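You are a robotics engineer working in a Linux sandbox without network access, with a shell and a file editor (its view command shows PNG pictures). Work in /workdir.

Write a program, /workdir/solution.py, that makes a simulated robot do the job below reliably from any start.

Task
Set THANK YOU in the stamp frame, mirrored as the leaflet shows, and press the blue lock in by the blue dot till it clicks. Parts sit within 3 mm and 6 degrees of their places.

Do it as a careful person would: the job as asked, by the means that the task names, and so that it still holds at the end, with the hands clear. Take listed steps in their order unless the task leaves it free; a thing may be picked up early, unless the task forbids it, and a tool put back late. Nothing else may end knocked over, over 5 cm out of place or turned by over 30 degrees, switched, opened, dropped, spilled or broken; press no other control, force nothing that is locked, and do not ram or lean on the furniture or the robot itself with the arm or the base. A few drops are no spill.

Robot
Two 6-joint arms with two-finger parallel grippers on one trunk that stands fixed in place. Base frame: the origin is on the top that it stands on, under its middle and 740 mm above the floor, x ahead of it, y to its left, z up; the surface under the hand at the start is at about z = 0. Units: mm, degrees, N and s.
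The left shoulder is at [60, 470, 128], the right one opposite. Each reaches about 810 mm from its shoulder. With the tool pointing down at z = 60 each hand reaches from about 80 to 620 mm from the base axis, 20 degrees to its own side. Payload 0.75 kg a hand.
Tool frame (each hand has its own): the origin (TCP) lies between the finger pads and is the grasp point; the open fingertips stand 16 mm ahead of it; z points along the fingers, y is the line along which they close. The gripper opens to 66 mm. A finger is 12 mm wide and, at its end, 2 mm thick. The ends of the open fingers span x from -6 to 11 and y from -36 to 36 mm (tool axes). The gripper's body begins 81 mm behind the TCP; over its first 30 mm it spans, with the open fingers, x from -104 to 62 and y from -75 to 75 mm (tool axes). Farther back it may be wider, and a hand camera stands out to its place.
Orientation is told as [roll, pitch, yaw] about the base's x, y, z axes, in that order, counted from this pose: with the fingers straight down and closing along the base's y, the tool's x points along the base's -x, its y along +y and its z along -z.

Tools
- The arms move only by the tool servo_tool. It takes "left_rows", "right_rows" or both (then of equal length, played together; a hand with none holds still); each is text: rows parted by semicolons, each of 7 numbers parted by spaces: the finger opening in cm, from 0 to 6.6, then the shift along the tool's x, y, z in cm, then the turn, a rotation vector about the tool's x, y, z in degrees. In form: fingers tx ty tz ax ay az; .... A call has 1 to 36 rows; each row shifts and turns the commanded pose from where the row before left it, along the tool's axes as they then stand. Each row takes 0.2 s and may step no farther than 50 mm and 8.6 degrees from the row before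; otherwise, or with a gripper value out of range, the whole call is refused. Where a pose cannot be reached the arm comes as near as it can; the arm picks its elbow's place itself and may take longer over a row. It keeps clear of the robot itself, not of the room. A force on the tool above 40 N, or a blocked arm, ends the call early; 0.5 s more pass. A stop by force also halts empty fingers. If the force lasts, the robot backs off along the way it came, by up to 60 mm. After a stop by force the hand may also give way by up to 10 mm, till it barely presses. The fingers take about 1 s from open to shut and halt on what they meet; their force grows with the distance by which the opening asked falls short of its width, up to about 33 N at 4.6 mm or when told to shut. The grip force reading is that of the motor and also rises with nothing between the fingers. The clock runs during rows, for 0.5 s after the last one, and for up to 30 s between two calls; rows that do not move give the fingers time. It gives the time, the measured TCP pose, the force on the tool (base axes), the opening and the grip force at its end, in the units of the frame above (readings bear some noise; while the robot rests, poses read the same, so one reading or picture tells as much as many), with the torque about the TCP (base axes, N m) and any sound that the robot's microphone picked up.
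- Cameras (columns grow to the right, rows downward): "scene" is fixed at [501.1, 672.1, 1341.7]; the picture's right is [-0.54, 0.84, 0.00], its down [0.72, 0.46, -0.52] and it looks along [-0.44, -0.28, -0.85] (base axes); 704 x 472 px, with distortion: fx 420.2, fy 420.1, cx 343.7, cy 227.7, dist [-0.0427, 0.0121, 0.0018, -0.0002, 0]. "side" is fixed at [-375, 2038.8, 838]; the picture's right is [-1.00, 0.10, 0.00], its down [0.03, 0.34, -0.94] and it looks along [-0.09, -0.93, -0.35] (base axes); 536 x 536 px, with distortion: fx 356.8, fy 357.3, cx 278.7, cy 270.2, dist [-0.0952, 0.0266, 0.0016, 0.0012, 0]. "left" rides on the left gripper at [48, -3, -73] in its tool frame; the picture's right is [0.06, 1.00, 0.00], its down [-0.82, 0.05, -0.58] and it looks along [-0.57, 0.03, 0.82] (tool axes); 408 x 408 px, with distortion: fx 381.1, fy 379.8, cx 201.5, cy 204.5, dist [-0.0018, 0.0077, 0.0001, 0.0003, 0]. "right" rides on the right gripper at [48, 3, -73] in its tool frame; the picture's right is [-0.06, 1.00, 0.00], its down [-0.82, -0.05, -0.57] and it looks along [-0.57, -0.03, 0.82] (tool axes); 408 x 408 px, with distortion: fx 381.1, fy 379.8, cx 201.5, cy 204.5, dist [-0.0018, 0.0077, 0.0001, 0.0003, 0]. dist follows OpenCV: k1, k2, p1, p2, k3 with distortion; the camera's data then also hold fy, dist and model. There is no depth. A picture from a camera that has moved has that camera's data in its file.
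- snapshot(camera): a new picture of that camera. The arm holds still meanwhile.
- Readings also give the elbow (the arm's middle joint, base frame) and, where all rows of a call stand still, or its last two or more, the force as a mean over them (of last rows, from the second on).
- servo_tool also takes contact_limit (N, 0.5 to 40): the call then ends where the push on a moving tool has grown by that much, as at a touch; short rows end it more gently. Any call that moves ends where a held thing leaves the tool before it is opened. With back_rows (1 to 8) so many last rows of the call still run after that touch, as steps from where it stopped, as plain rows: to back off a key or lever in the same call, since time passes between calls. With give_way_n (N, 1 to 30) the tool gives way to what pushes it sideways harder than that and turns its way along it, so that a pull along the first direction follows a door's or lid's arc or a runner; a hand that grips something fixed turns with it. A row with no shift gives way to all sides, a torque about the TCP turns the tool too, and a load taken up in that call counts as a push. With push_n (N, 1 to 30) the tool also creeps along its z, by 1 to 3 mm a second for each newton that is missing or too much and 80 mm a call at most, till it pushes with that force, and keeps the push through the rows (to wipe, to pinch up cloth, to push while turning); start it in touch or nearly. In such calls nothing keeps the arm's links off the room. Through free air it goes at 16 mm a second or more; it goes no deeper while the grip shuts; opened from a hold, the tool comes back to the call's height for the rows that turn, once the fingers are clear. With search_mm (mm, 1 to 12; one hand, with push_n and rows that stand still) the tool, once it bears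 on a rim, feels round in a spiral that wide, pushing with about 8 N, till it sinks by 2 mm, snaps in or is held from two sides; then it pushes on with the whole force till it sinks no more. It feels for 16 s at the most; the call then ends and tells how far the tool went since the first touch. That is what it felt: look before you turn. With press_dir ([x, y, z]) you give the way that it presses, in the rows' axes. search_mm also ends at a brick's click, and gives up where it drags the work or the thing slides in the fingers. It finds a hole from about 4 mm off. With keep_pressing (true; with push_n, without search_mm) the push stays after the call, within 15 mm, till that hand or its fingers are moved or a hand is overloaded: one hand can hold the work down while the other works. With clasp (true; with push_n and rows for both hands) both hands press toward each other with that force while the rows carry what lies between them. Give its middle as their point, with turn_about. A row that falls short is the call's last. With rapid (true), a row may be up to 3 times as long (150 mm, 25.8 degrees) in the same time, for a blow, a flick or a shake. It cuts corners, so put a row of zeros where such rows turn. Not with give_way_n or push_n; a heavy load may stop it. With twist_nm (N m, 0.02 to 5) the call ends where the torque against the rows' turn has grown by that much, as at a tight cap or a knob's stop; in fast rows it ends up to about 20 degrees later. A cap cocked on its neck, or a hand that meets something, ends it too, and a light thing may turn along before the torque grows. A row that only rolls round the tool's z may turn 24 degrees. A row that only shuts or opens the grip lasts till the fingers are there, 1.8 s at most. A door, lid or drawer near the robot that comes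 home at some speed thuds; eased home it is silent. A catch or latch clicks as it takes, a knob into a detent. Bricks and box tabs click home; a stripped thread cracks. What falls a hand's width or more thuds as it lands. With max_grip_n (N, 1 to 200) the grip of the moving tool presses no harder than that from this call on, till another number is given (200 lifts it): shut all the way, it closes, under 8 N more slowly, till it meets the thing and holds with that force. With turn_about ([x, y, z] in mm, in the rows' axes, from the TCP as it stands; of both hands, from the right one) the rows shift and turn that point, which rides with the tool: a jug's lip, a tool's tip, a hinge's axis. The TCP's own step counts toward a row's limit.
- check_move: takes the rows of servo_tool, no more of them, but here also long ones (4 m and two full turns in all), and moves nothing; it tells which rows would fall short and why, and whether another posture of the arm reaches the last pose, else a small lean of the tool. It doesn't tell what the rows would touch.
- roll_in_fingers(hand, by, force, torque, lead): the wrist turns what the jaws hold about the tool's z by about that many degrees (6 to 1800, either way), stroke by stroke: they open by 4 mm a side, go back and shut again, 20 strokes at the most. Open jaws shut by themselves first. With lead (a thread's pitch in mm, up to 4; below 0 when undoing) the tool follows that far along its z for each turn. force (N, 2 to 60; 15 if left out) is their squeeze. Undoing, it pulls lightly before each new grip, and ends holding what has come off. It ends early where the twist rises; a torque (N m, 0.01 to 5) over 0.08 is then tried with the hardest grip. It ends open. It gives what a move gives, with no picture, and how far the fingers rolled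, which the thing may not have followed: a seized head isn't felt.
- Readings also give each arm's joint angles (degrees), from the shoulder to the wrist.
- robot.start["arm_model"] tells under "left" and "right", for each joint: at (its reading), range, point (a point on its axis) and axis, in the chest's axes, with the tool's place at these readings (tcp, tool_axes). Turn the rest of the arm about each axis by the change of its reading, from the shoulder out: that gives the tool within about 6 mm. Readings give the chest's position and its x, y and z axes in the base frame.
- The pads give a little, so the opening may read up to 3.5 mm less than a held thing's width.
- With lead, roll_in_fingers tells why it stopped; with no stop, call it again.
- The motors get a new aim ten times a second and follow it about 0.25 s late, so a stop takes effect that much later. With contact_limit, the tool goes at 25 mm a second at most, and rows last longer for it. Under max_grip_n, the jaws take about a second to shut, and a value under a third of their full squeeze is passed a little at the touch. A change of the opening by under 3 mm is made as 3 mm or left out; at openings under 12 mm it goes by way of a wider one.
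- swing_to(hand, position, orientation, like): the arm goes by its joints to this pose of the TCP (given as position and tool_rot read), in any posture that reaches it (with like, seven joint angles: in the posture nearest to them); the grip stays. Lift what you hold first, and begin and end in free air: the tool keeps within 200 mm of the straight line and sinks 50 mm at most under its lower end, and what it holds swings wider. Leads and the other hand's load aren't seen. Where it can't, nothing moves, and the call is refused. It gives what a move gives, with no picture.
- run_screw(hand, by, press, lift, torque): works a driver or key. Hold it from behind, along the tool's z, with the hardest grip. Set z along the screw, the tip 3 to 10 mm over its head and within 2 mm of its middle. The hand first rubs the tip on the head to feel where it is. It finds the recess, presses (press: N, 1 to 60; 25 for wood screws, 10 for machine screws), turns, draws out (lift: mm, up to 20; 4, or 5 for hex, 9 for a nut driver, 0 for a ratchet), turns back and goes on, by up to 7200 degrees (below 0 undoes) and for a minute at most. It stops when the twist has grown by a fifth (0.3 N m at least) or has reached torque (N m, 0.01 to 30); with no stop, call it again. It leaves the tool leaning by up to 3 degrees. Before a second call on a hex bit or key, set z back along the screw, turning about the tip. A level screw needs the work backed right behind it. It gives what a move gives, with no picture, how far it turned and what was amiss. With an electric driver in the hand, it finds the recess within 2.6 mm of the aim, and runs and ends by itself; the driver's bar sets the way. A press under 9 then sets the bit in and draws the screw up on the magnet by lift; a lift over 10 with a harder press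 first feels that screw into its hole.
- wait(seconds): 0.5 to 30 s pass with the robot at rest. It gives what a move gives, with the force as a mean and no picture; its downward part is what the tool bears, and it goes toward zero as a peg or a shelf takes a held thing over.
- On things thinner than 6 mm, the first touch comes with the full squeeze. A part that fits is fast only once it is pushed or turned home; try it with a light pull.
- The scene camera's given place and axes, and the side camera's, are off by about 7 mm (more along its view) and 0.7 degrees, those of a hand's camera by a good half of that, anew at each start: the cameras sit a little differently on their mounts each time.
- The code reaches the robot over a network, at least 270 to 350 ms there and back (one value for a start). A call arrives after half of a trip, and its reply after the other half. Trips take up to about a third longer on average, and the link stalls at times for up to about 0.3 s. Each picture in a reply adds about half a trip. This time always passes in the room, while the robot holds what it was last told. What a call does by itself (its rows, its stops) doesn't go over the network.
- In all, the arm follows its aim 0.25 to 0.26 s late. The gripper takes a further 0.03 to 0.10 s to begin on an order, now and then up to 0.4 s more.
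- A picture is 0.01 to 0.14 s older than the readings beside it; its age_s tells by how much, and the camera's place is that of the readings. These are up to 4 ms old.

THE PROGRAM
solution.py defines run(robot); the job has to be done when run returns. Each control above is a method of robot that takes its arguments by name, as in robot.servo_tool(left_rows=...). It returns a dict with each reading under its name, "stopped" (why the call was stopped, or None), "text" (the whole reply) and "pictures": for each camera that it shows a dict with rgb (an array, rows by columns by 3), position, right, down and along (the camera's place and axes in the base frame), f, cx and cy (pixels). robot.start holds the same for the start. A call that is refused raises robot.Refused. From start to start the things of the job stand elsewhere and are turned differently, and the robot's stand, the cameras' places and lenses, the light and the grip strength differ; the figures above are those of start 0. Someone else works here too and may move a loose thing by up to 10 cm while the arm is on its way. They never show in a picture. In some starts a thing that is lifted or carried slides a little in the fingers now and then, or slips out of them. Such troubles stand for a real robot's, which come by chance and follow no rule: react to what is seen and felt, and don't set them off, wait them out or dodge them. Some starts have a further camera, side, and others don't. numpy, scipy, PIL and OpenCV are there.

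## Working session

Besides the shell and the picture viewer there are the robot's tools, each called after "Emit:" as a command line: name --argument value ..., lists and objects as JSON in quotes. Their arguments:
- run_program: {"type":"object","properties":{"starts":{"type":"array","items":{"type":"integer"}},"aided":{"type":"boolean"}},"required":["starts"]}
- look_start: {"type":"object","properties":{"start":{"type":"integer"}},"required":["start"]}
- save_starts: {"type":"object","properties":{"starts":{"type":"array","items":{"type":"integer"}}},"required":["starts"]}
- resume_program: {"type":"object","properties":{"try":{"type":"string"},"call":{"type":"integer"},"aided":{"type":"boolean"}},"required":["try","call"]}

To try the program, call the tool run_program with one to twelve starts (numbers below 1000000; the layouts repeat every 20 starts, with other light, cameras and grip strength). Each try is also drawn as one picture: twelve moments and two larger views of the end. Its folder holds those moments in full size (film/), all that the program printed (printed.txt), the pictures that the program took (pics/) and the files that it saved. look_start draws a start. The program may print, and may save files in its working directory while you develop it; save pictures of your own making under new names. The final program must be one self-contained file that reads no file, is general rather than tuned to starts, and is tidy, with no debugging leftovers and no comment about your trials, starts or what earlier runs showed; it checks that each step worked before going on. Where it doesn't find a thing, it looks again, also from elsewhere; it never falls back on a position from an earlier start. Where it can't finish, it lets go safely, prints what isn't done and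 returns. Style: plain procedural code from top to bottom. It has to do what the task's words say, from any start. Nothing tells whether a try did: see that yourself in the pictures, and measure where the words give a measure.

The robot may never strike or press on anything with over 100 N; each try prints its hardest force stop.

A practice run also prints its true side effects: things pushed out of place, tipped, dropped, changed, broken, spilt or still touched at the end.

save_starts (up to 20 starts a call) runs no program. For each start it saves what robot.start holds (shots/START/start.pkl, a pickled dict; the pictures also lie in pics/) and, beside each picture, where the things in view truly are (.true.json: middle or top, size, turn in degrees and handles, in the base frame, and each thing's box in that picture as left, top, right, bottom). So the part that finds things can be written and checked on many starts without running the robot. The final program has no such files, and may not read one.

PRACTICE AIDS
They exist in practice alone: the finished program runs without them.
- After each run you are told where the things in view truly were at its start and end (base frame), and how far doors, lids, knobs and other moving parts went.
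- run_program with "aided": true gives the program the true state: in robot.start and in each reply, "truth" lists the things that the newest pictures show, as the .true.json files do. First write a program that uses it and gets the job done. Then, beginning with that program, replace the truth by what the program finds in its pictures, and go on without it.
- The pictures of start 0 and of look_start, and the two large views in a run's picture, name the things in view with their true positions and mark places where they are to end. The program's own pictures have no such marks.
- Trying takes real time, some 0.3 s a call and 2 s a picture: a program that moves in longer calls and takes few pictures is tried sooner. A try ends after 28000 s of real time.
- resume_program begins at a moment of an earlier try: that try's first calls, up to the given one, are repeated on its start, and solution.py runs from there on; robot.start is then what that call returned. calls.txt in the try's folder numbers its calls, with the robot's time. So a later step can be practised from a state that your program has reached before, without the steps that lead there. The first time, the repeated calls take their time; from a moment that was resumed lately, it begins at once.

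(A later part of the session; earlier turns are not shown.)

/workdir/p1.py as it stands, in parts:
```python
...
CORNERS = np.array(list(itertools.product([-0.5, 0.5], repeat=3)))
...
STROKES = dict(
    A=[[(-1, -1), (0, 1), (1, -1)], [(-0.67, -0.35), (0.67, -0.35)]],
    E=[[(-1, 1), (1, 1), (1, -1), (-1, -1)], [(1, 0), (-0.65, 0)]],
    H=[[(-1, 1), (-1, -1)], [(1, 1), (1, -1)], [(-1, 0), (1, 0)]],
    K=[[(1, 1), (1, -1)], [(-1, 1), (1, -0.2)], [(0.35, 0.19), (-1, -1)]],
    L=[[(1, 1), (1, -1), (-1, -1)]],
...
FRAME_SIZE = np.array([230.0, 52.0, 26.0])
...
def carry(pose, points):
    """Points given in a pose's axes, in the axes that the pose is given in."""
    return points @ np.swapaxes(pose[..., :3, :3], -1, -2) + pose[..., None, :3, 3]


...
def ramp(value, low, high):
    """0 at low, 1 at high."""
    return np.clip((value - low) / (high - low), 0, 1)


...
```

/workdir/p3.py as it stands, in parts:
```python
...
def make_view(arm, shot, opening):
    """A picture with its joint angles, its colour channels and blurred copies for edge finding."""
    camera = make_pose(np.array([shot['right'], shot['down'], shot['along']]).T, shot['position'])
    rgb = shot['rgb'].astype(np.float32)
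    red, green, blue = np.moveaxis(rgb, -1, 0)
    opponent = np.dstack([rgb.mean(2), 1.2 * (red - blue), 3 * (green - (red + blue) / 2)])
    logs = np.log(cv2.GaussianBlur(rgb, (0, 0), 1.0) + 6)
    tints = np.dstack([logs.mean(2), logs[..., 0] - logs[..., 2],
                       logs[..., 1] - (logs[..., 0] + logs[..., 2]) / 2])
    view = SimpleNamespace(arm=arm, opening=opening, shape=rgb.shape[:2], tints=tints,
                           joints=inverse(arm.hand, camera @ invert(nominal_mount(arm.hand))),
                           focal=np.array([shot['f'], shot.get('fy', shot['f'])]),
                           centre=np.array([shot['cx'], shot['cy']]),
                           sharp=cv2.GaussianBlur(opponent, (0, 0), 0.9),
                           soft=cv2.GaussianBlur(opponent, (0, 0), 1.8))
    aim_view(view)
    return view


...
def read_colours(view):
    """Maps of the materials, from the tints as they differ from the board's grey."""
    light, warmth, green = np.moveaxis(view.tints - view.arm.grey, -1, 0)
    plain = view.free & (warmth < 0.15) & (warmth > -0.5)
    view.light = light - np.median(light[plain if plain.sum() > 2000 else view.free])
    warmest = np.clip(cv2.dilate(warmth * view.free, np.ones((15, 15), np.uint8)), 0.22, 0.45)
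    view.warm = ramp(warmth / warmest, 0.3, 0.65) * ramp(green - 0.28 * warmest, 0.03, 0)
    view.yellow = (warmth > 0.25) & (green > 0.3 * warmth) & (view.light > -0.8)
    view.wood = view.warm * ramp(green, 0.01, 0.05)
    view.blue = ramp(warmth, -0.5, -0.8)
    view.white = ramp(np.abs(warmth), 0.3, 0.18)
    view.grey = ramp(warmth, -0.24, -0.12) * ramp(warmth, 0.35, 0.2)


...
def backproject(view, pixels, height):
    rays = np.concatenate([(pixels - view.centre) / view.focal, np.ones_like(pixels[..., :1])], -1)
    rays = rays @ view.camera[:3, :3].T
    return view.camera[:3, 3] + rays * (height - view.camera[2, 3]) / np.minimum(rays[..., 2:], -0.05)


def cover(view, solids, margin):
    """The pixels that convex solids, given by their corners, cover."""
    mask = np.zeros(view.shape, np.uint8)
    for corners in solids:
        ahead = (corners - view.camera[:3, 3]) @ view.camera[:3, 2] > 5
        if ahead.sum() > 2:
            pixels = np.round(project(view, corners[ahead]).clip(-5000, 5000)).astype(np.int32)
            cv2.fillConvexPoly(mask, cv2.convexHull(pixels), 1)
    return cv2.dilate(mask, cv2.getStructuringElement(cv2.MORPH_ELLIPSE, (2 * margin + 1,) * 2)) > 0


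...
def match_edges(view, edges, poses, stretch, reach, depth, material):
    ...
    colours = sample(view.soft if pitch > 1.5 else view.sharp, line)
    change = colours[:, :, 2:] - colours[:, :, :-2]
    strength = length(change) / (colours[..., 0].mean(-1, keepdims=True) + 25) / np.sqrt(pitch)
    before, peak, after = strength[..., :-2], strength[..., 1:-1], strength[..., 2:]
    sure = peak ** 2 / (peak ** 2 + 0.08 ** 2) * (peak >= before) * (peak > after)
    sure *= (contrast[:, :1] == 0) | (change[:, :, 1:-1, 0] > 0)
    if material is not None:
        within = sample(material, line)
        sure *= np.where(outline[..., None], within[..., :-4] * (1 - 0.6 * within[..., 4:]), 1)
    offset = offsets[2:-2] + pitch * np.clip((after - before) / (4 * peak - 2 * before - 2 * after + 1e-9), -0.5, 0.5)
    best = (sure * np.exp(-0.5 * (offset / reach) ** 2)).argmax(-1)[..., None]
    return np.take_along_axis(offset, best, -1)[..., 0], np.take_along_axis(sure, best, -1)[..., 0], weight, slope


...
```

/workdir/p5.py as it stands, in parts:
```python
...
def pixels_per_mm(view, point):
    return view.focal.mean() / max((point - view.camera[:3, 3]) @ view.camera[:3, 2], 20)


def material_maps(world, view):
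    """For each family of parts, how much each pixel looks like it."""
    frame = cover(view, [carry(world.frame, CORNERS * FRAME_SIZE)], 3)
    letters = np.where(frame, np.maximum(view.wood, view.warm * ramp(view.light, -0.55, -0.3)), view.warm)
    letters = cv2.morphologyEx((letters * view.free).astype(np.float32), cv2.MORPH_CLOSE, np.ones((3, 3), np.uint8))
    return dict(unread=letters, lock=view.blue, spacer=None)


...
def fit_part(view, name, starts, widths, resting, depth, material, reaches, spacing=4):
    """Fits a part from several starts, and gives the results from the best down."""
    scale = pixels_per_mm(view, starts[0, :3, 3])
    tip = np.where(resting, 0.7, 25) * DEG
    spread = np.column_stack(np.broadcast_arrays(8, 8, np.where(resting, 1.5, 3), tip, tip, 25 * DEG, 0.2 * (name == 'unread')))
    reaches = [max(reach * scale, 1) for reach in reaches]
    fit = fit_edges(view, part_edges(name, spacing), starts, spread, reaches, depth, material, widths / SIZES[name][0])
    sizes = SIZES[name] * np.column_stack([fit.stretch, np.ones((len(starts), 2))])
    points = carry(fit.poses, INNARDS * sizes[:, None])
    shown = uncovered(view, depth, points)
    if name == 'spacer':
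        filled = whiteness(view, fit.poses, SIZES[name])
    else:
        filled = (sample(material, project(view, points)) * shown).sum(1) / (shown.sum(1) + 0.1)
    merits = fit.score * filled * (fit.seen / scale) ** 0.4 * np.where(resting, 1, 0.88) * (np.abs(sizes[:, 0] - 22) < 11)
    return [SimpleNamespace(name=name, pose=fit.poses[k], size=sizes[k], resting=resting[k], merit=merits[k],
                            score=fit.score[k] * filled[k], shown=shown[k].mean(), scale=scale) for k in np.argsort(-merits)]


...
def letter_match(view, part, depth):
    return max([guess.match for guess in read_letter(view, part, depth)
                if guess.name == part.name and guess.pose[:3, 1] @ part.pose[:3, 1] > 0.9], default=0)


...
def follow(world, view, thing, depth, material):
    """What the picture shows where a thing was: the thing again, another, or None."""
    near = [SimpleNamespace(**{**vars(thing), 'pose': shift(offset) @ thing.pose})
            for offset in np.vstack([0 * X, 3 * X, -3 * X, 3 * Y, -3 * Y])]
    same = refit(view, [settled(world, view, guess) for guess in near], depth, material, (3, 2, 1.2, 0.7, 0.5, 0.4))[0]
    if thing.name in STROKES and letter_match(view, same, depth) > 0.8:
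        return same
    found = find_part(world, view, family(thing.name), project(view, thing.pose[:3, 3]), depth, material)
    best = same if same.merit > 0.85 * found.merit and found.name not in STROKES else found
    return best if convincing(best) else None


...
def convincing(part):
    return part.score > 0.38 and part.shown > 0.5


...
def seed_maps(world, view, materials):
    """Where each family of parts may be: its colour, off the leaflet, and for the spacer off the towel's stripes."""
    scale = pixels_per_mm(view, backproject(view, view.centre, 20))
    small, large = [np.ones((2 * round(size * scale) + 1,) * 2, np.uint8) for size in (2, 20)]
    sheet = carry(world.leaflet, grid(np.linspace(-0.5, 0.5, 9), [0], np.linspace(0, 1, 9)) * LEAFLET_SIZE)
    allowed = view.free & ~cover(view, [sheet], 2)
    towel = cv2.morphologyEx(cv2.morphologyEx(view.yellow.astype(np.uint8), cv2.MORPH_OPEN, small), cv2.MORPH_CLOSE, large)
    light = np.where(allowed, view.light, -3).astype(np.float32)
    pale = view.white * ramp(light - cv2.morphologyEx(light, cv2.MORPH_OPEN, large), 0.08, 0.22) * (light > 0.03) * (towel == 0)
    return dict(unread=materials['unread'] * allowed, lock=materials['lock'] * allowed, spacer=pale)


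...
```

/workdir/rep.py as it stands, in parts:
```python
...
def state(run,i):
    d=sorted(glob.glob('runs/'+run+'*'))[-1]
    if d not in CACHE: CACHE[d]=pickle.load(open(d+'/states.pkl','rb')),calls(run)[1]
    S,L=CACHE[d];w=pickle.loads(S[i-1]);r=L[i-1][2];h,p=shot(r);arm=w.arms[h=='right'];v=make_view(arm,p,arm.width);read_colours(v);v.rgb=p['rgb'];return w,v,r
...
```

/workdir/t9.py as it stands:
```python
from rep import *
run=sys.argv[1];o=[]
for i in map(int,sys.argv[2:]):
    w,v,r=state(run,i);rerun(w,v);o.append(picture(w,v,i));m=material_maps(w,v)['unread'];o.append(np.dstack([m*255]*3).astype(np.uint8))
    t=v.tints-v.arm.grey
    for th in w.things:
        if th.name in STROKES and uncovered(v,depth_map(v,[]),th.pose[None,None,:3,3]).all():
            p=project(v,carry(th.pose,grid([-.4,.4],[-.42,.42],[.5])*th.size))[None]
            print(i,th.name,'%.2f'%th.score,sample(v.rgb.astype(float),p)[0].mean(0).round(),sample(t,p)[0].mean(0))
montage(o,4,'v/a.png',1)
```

View /workdir/v/a.png

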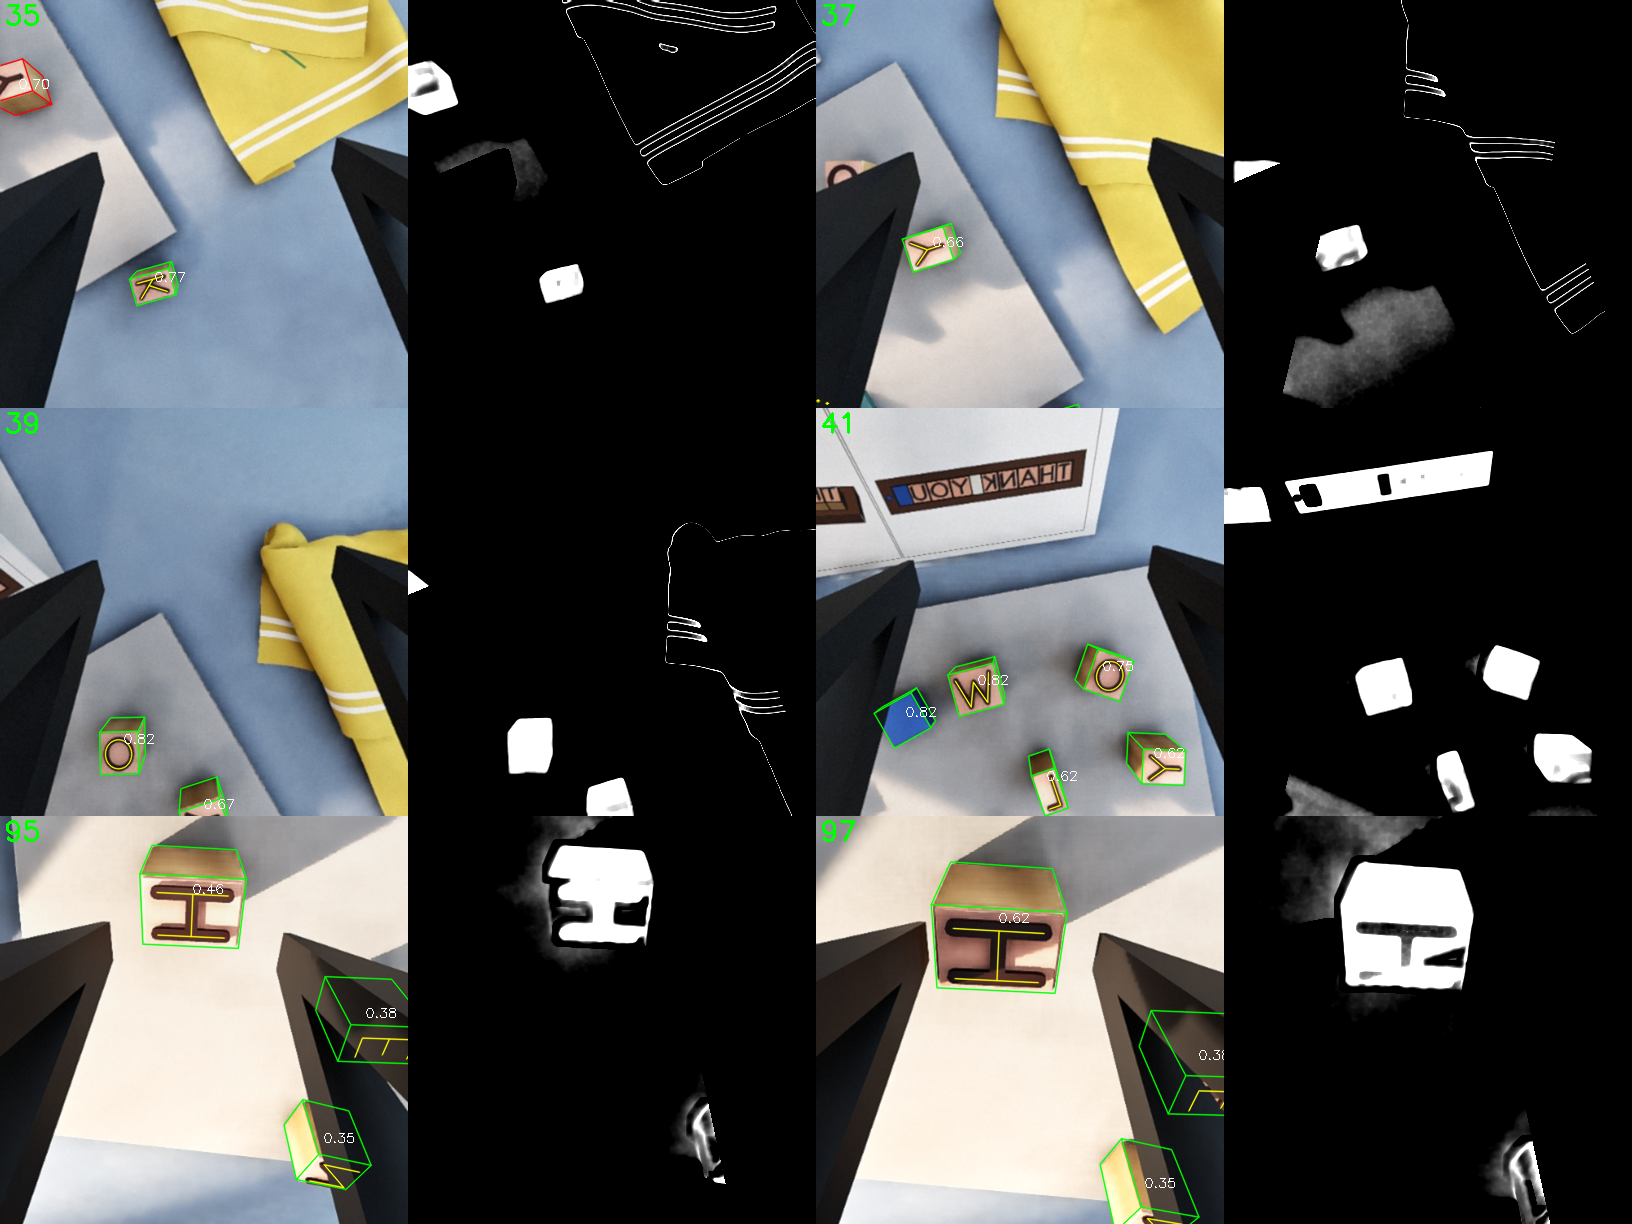

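```bash
cd /workdir && python t9.py 011 48 50 54 56 58 60 62 64
```

```text
50 L 0.55 [231. 201. 182.] [ 0.05  0.19 -0.02]
50 U 0.73 [205. 159. 142.] [-0.12  0.29 -0.06]
50 E 0.63 [241. 215. 192.] [0.1 0.2 0. ]
54 H 0.17 [242. 228. 209.] [0.19 0.12 0.01]
54 U 0.82 [193. 150. 137.] [-0.14  0.29 -0.07]
54 N 0.46 [203. 175. 155.] [-0.09  0.26 -0.03]
56 E 0.41 [222. 201. 178.] [0.07 0.18 0.01]
56 H 0.50 [173. 156. 139.] [-0.42  0.15 -0.  ]
56 N 0.48 [228. 196. 170.] [ 0.02  0.26 -0.  ]
58 E 0.39 [255. 244. 219.] [0.22 0.12 0.02]
58 N 0.54 [243. 225. 204.] [0.17 0.14 0.01]
62 H 0.48 [249. 236. 204.] [0.21 0.15 0.05]
62 N 0.37 [250. 223. 199.] [0.14 0.19 0.  ]
62 E 0.38 [245. 223. 201.] [0.11 0.17 0.  ]
64 N 0.35 [195. 168. 148.] [-0.19  0.25 -0.02]
64 E 0.38 [206. 184. 158.] [0.02 0.22 0.02]
```

View /workdir/v/a.png

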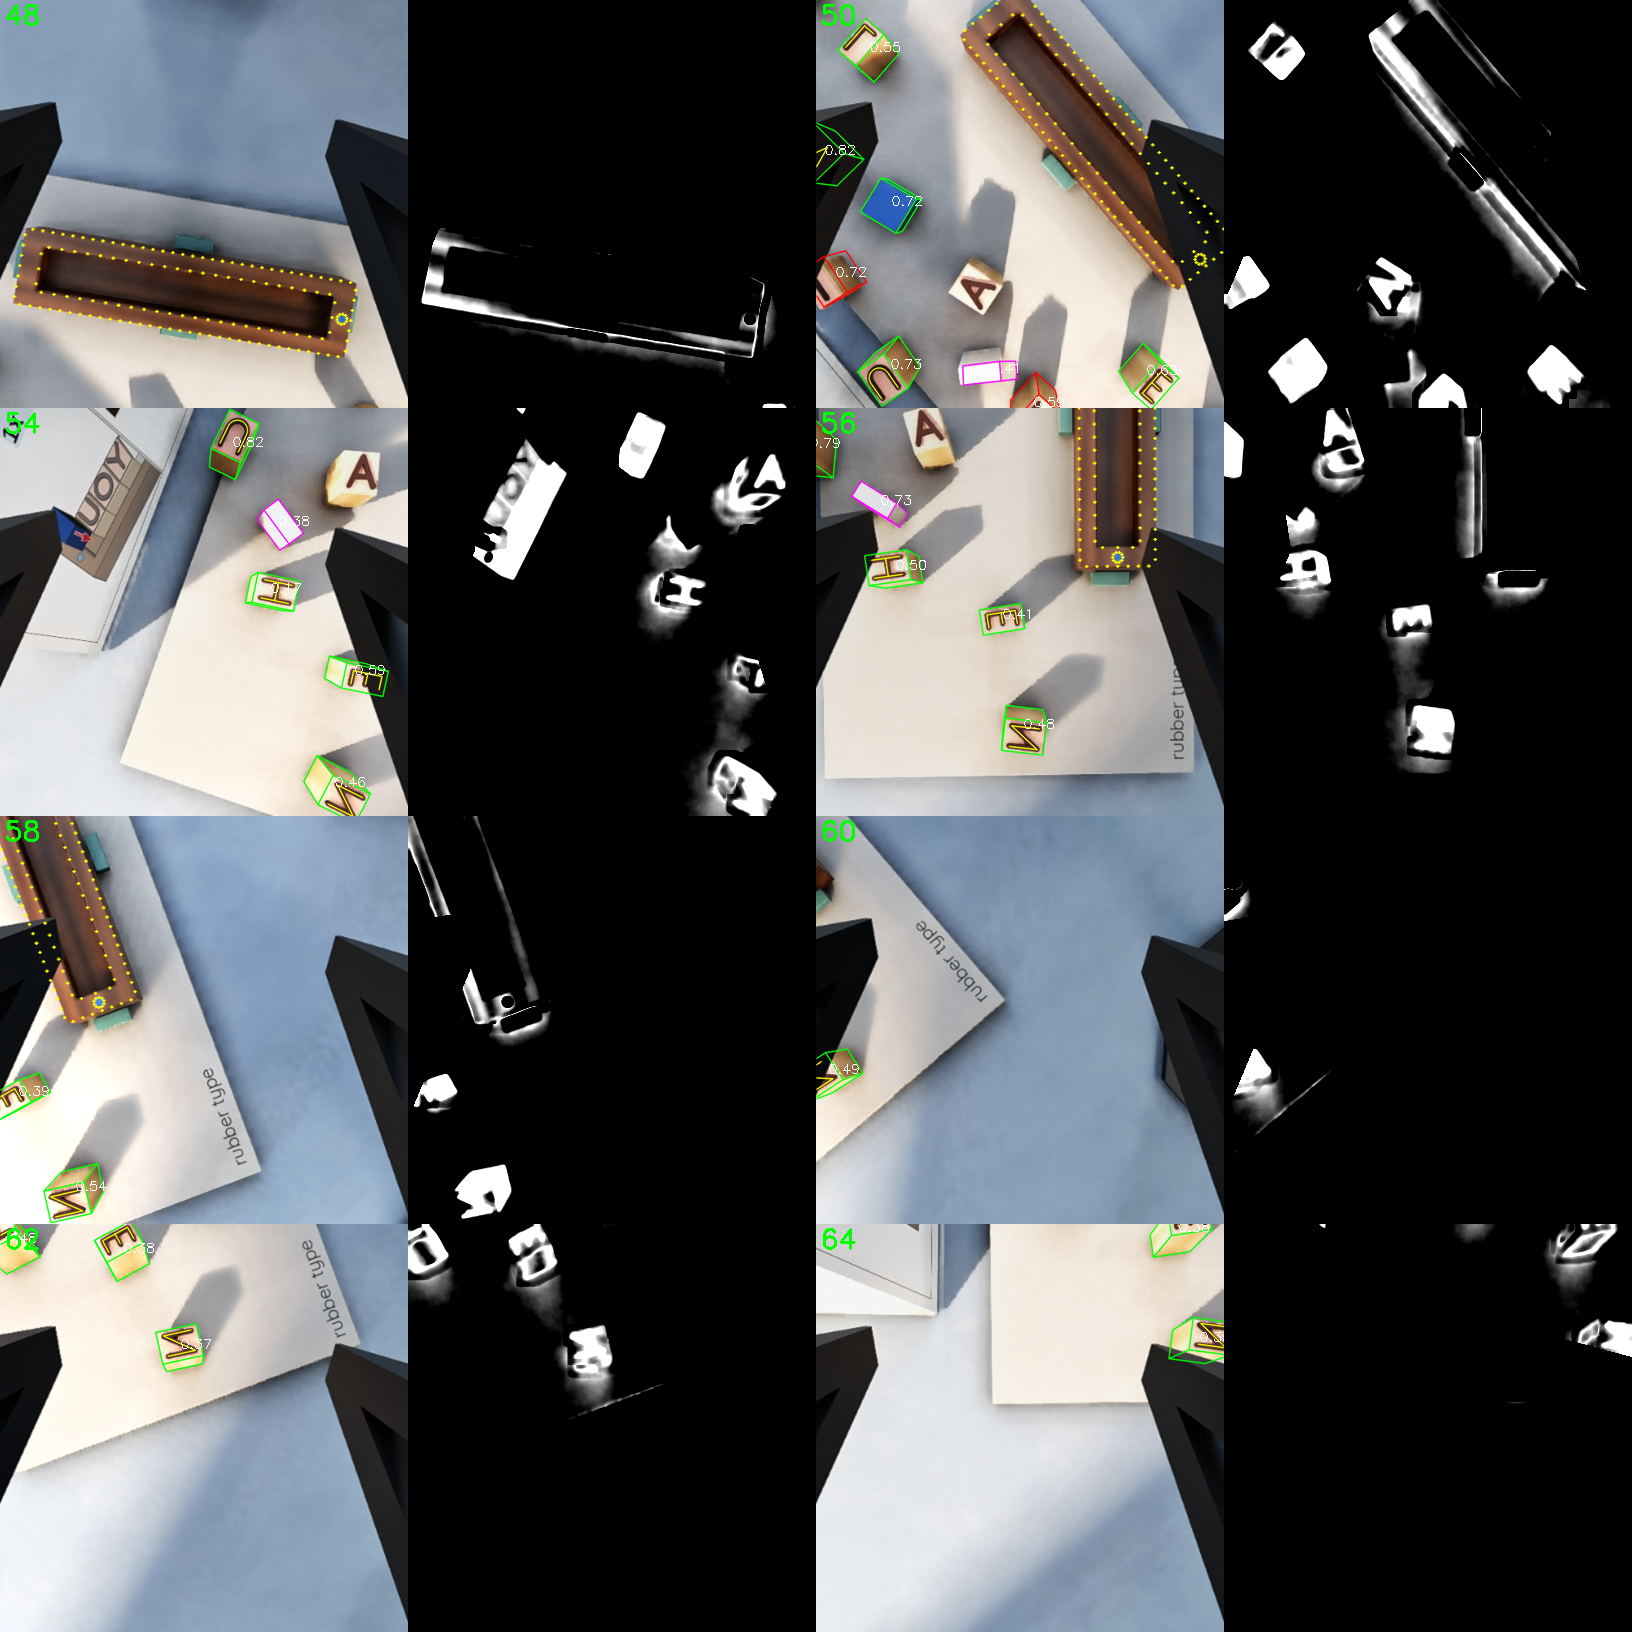

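```bash
cd /workdir && cat > t10.py <<'E'
from rep import *
for i,pts in [(54,[(340,90),(335,85),(355,60),(340,265),(320,365),(250,180),(200,300),(280,115)]),(62,[(125,42),(128,48),(12,30),(182,138),(130,80),(200,160),(100,300)]),(56,[(120,45),(122,50),(75,170),(200,150),(90,250)]),(37,[(280,60),(300,250),(120,260),(100,250)]),(58,[(30,330),(70,400),(70,185),(75,100)])]:
    w,v,r=state('011',i);t=v.tints-v.arm.grey
    for x,y in pts: print(i,(x,y),v.rgb[y,x],t[y,x],'light %.2f warm %.2f'%(v.light[y,x],v.warm[y,x]))
E
python t10.py
```

```text
54 (340, 90) [241 214 154] [0.09 0.4  0.11] light -0.12 warm 1.00
54 (335, 85) [238 239 208] [0.23 0.1  0.07] light 0.02 warm 0.00
54 (355, 60) [101  62  51] [-0.6   0.42 -0.09] light -0.81 warm 1.00
54 (340, 265) [244 241 192] [0.22 0.19 0.11] light 0.01 warm 0.00
54 (320, 365) [251 234 164] [0.16 0.38 0.14] light -0.05 warm 0.49
54 (250, 180) [244 243 205] [0.23 0.13 0.08] light 0.02 warm 0.31
54 (200, 300) [247 238 226] [0.27 0.05 0.01] light 0.06 warm 0.00
54 (280, 115) [242 243 245] [ 0.29 -0.05  0.  ] light 0.08 warm 0.00
62 (125, 42) [251 218 141] [0.07 0.51 0.14] light 0.04 warm 0.41
62 (128, 48) [239 197 117] [-0.01  0.59  0.14] light -0.04 warm 0.49
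62 (12, 30) [251 223 145] [0.09 0.49 0.15] light 0.06 warm 0.19
62 (182, 138) [254 245 196] [0.22 0.21 0.1 ] light 0.19 warm 0.50
62 (130, 80) [247 234 218] [0.22 0.08 0.01] light 0.19 warm 0.20
62 (200, 160) [233 219 203] [0.17 0.09 0.01] light 0.14 warm 0.29
62 (100, 300) [229 231 237] [ 0.22 -0.08 -0.  ] light 0.19 warm 0.00
56 (120, 45) [223 185 109] [-0.08  0.65  0.17] light -0.16 warm 0.00
56 (122, 50) [219 181 106] [-0.09  0.65  0.16] light -0.17 warm 0.00
56 (75, 170) [153 120  99] [-0.34  0.36 -0.02] light -0.42 warm 1.00
56 (200, 150) [225 218 209] [0.19 0.03 0.01] light 0.11 warm 0.00
56 (90, 250) [230 222 211] [0.2  0.04 0.01] light 0.12 warm 0.00
37 (280, 60) [234 214 102] [0.18 0.81 0.32] light 0.05 warm 0.00
37 (300, 250) [245 223 117] [0.2  0.72 0.27] light 0.07 warm 0.00
37 (120, 260) [245 230 210] [0.44 0.17 0.02] light 0.31 warm 0.65
37 (100, 250) [241 200 178] [ 0.31  0.31 -0.02] light 0.19 warm 1.00
58 (30, 330) [255 255 248] [ 0.32 -0.02  0.02] light 0.38 warm 0.00
58 (70, 400) [253 232 211] [0.1  0.13 0.01] light 0.16 warm 0.00
58 (70, 185) [190 119  81] [-0.38  0.76 -0.05] light -0.32 warm 1.00
58 (75, 100) [88 63 57] [-0.93  0.37 -0.09] light -0.87 warm 1.00
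```

```bash
cd /workdir && python - <<'E'
def sub(f,a,b,n=1):
    s=open(f).read(); assert s.count(a)>=1,(f,a); open(f,'w').write(s.replace(a,b) if n==0 else s.replace(a,b,n))
sub('p3.py',"shape=rgb.shape[:2], tints=tints,\n","shape=rgb.shape[:2], tints=tints,\n                           glare=ramp(cv2.GaussianBlur(red, (0, 0), 1.0), 222, 238),\n")
sub('p3.py',"""    warmest = np.clip(cv2.dilate(warmth * view.free, np.ones((15, 15), np.uint8)), 0.22, 0.45)
    view.warm = ramp(warmth / warmest, 0.3, 0.65) * ramp(green - 0.28 * warmest, 0.03, 0)
""","""    warmest = np.clip(cv2.dilate(warmth * view.free, np.ones((15, 15), np.uint8)), 0.22, 0.65)
    view.warm = ramp(warmth / np.minimum(warmest, 0.45), 0.3, 0.65) * ramp(green - 0.28 * warmest, 0.03, 0)
""")
sub('p3.py',"""    view.blue =""","""    view.pink = view.warm * ramp(view.light, -0.55, -0.3) * ramp(warmth, 0.65, 0.52)
    view.blue =""")
sub('p3.py',"(1 - 0.6 * within[..., 4:])","ramp(within[..., 4:], 1.15, 0.75)")
sub('p5.py','''    """For each family of parts, how much each pixel looks like it."""
    frame = cover(view, [carry(world.frame, CORNERS * FRAME_SIZE)], 3)
    letters = np.where(frame, np.maximum(view.wood, view.warm * ramp(view.light, -0.55, -0.3)), view.warm)
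    letters = cv2.morphologyEx((letters * view.free).astype(np.float32), cv2.MORPH_CLOSE, np.ones((3, 3), np.uint8))
''','''    """For each family of parts, how much each pixel looks like it. Glare beside a letter block may be part of it."""
    frame = cover(view, [carry(world.frame, CORNERS * FRAME_SIZE)], 3)
    letters = np.where(frame, np.maximum(view.wood, view.pink), view.warm)
    letters = cv2.morphologyEx((letters * view.free).astype(np.float32), cv2.MORPH_CLOSE, disc(1))
    beside = cv2.dilate(cv2.erode(letters, disc(1)), disc(6 * table_scale(view)))
    letters = np.maximum(letters, 0.8 * view.glare * beside * view.free)
''')
sub('p5.py','''def material_maps''','''def table_scale(view):
    return pixels_per_mm(view, backproject(view, view.centre, 20))


def material_maps''')
sub('p5.py',"scale = pixels_per_mm(view, backproject(view, view.centre, 20))","scale = table_scale(view)",0)
sub('p3.py',"cv2.dilate(mask, cv2.getStructuringElement(cv2.MORPH_ELLIPSE, (2 * margin + 1,) * 2)) > 0","cv2.dilate(mask, disc(margin)) > 0")
sub('p3.py',"def cover(","def disc(radius):\n    return cv2.getStructuringElement(cv2.MORPH_ELLIPSE, (2 * round(radius) + 1,) * 2)\n\n\ndef cover(")
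sub('p5.py',"score=fit.score[k] * filled[k], shown=shown[k].mean(), scale=scale) for k","score=fit.score[k] * filled[k], shown=shown[k].mean(), match=0) for k")
sub('p5.py',"""    if thing.name in STROKES and letter_match(view, same, depth) > 0.8:
        return same
""","""    same.match = letter_match(view, same, depth) if thing.name in STROKES else 0
    if same.match > 0.8:
        return same
""")
sub('p5.py',"return part.score > 0.38 and part.shown > 0.5","return part.score > (0.2 if part.match > 0.78 else 0.38) and part.shown > 0.5")
E
grep -n "\.scale" p*.py; cat t2.py; python t9.py 011 48 50 54 56 58 60 62 64
```

```text
from dlib import *
ims=[]
for s in map(int,sys.argv[1:]):
    w,S=load(s);prep(w);off=w.frame[:3,3]-[280,30,25];T={};t0=time.process_time();k0=16 if s==35 else 15
    for i,r in S[k0:k0+12]:
        v=mkview(w,r);observe(w,v);T.update(truth(r))
        im=v.rgb[...,::-1].copy()
        for t in w.things: draw(im,v,t,dict(unread=(0,0,255),spacer=(255,0,255)).get(t.name,(0,255,0)))
        p=project(v,carry(w.leaflet,np.array([[-210,0,60],[-210,0,0],[210,0,0],[210,0,60.]])));cv2.polylines(im,[p.astype(np.int32)],False,(0,0,255));cv2.putText(im,f'{s}/{i}',(4,24),0,.9,(0,255,0),2);ims.append(im)
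    out=[];used=set()
    for n,t in T.items():
        d=[length(x.pose[:3,3]-off-t['centre']) for x in w.things];k=int(np.argmin(d));x=w.things[k]
        if d[k]>15: out.append(n+':MISSED');continue
        used.add(k)
        if d[k]>3.5 or x.name!=n and (x.name!="unread" or t["tilt"]==0) or n=="spacer": out.append(f"{n}>{x.name}(t{t['tilt']} e{d[k]:.0f} s{x.score:.2f} v{x.shown:.1f})")
    print(s,'cpu %.0f'%(time.process_time()-t0),len(T),*out,'| FP',*[f'{x.name}{x.pose[:3,3].round(0)}s{x.score:.2f}v{x.shown:.1f}' for k,x in enumerate(w.things) if k not in used],'leaf',w.leaflet[:2,3]-off[:2])
pickle.dump(ims,open('/tmp/ims.pkl','wb'));montage(ims[:24],6,'v/a.png',.7)
50 L 0.64 [231. 201. 182.] [ 0.05  0.19 -0.02]
50 U 0.75 [205. 159. 142.] [-0.12  0.29 -0.06]
50 E 0.64 [242. 216. 192.] [0.1 0.2 0. ]
50 A 0.54 [248. 242. 225.] [0.23 0.06 0.02]
54 H 0.50 [242. 228. 209.] [0.19 0.12 0.01]
54 U 0.82 [193. 150. 137.] [-0.14  0.29 -0.07]
54 N 0.59 [203. 175. 155.] [-0.1   0.26 -0.03]
54 A 0.42 [239. 236. 222.] [0.24 0.03 0.02]
56 E 0.42 [222. 201. 178.] [0.07 0.18 0.01]
56 H 0.55 [173. 156. 139.] [-0.42  0.15 -0.  ]
56 N 0.54 [227. 195. 170.] [ 0.02  0.26 -0.  ]
56 A 0.29 [225. 220. 203.] [0.17 0.06 0.03]
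58 E 0.39 [255. 244. 219.] [0.22 0.12 0.02]
58 N 0.61 [243. 225. 204.] [0.17 0.14 0.01]
62 H 0.48 [249. 236. 204.] [0.21 0.15 0.05]
62 N 0.52 [250. 223. 199.] [0.14 0.19 0.  ]
62 E 0.56 [245. 223. 201.] [0.1  0.17 0.  ]
64 N 0.35 [195. 168. 148.] [-0.19  0.25 -0.02]
64 E 0.38 [206. 184. 158.] [0.02 0.22 0.02]
```

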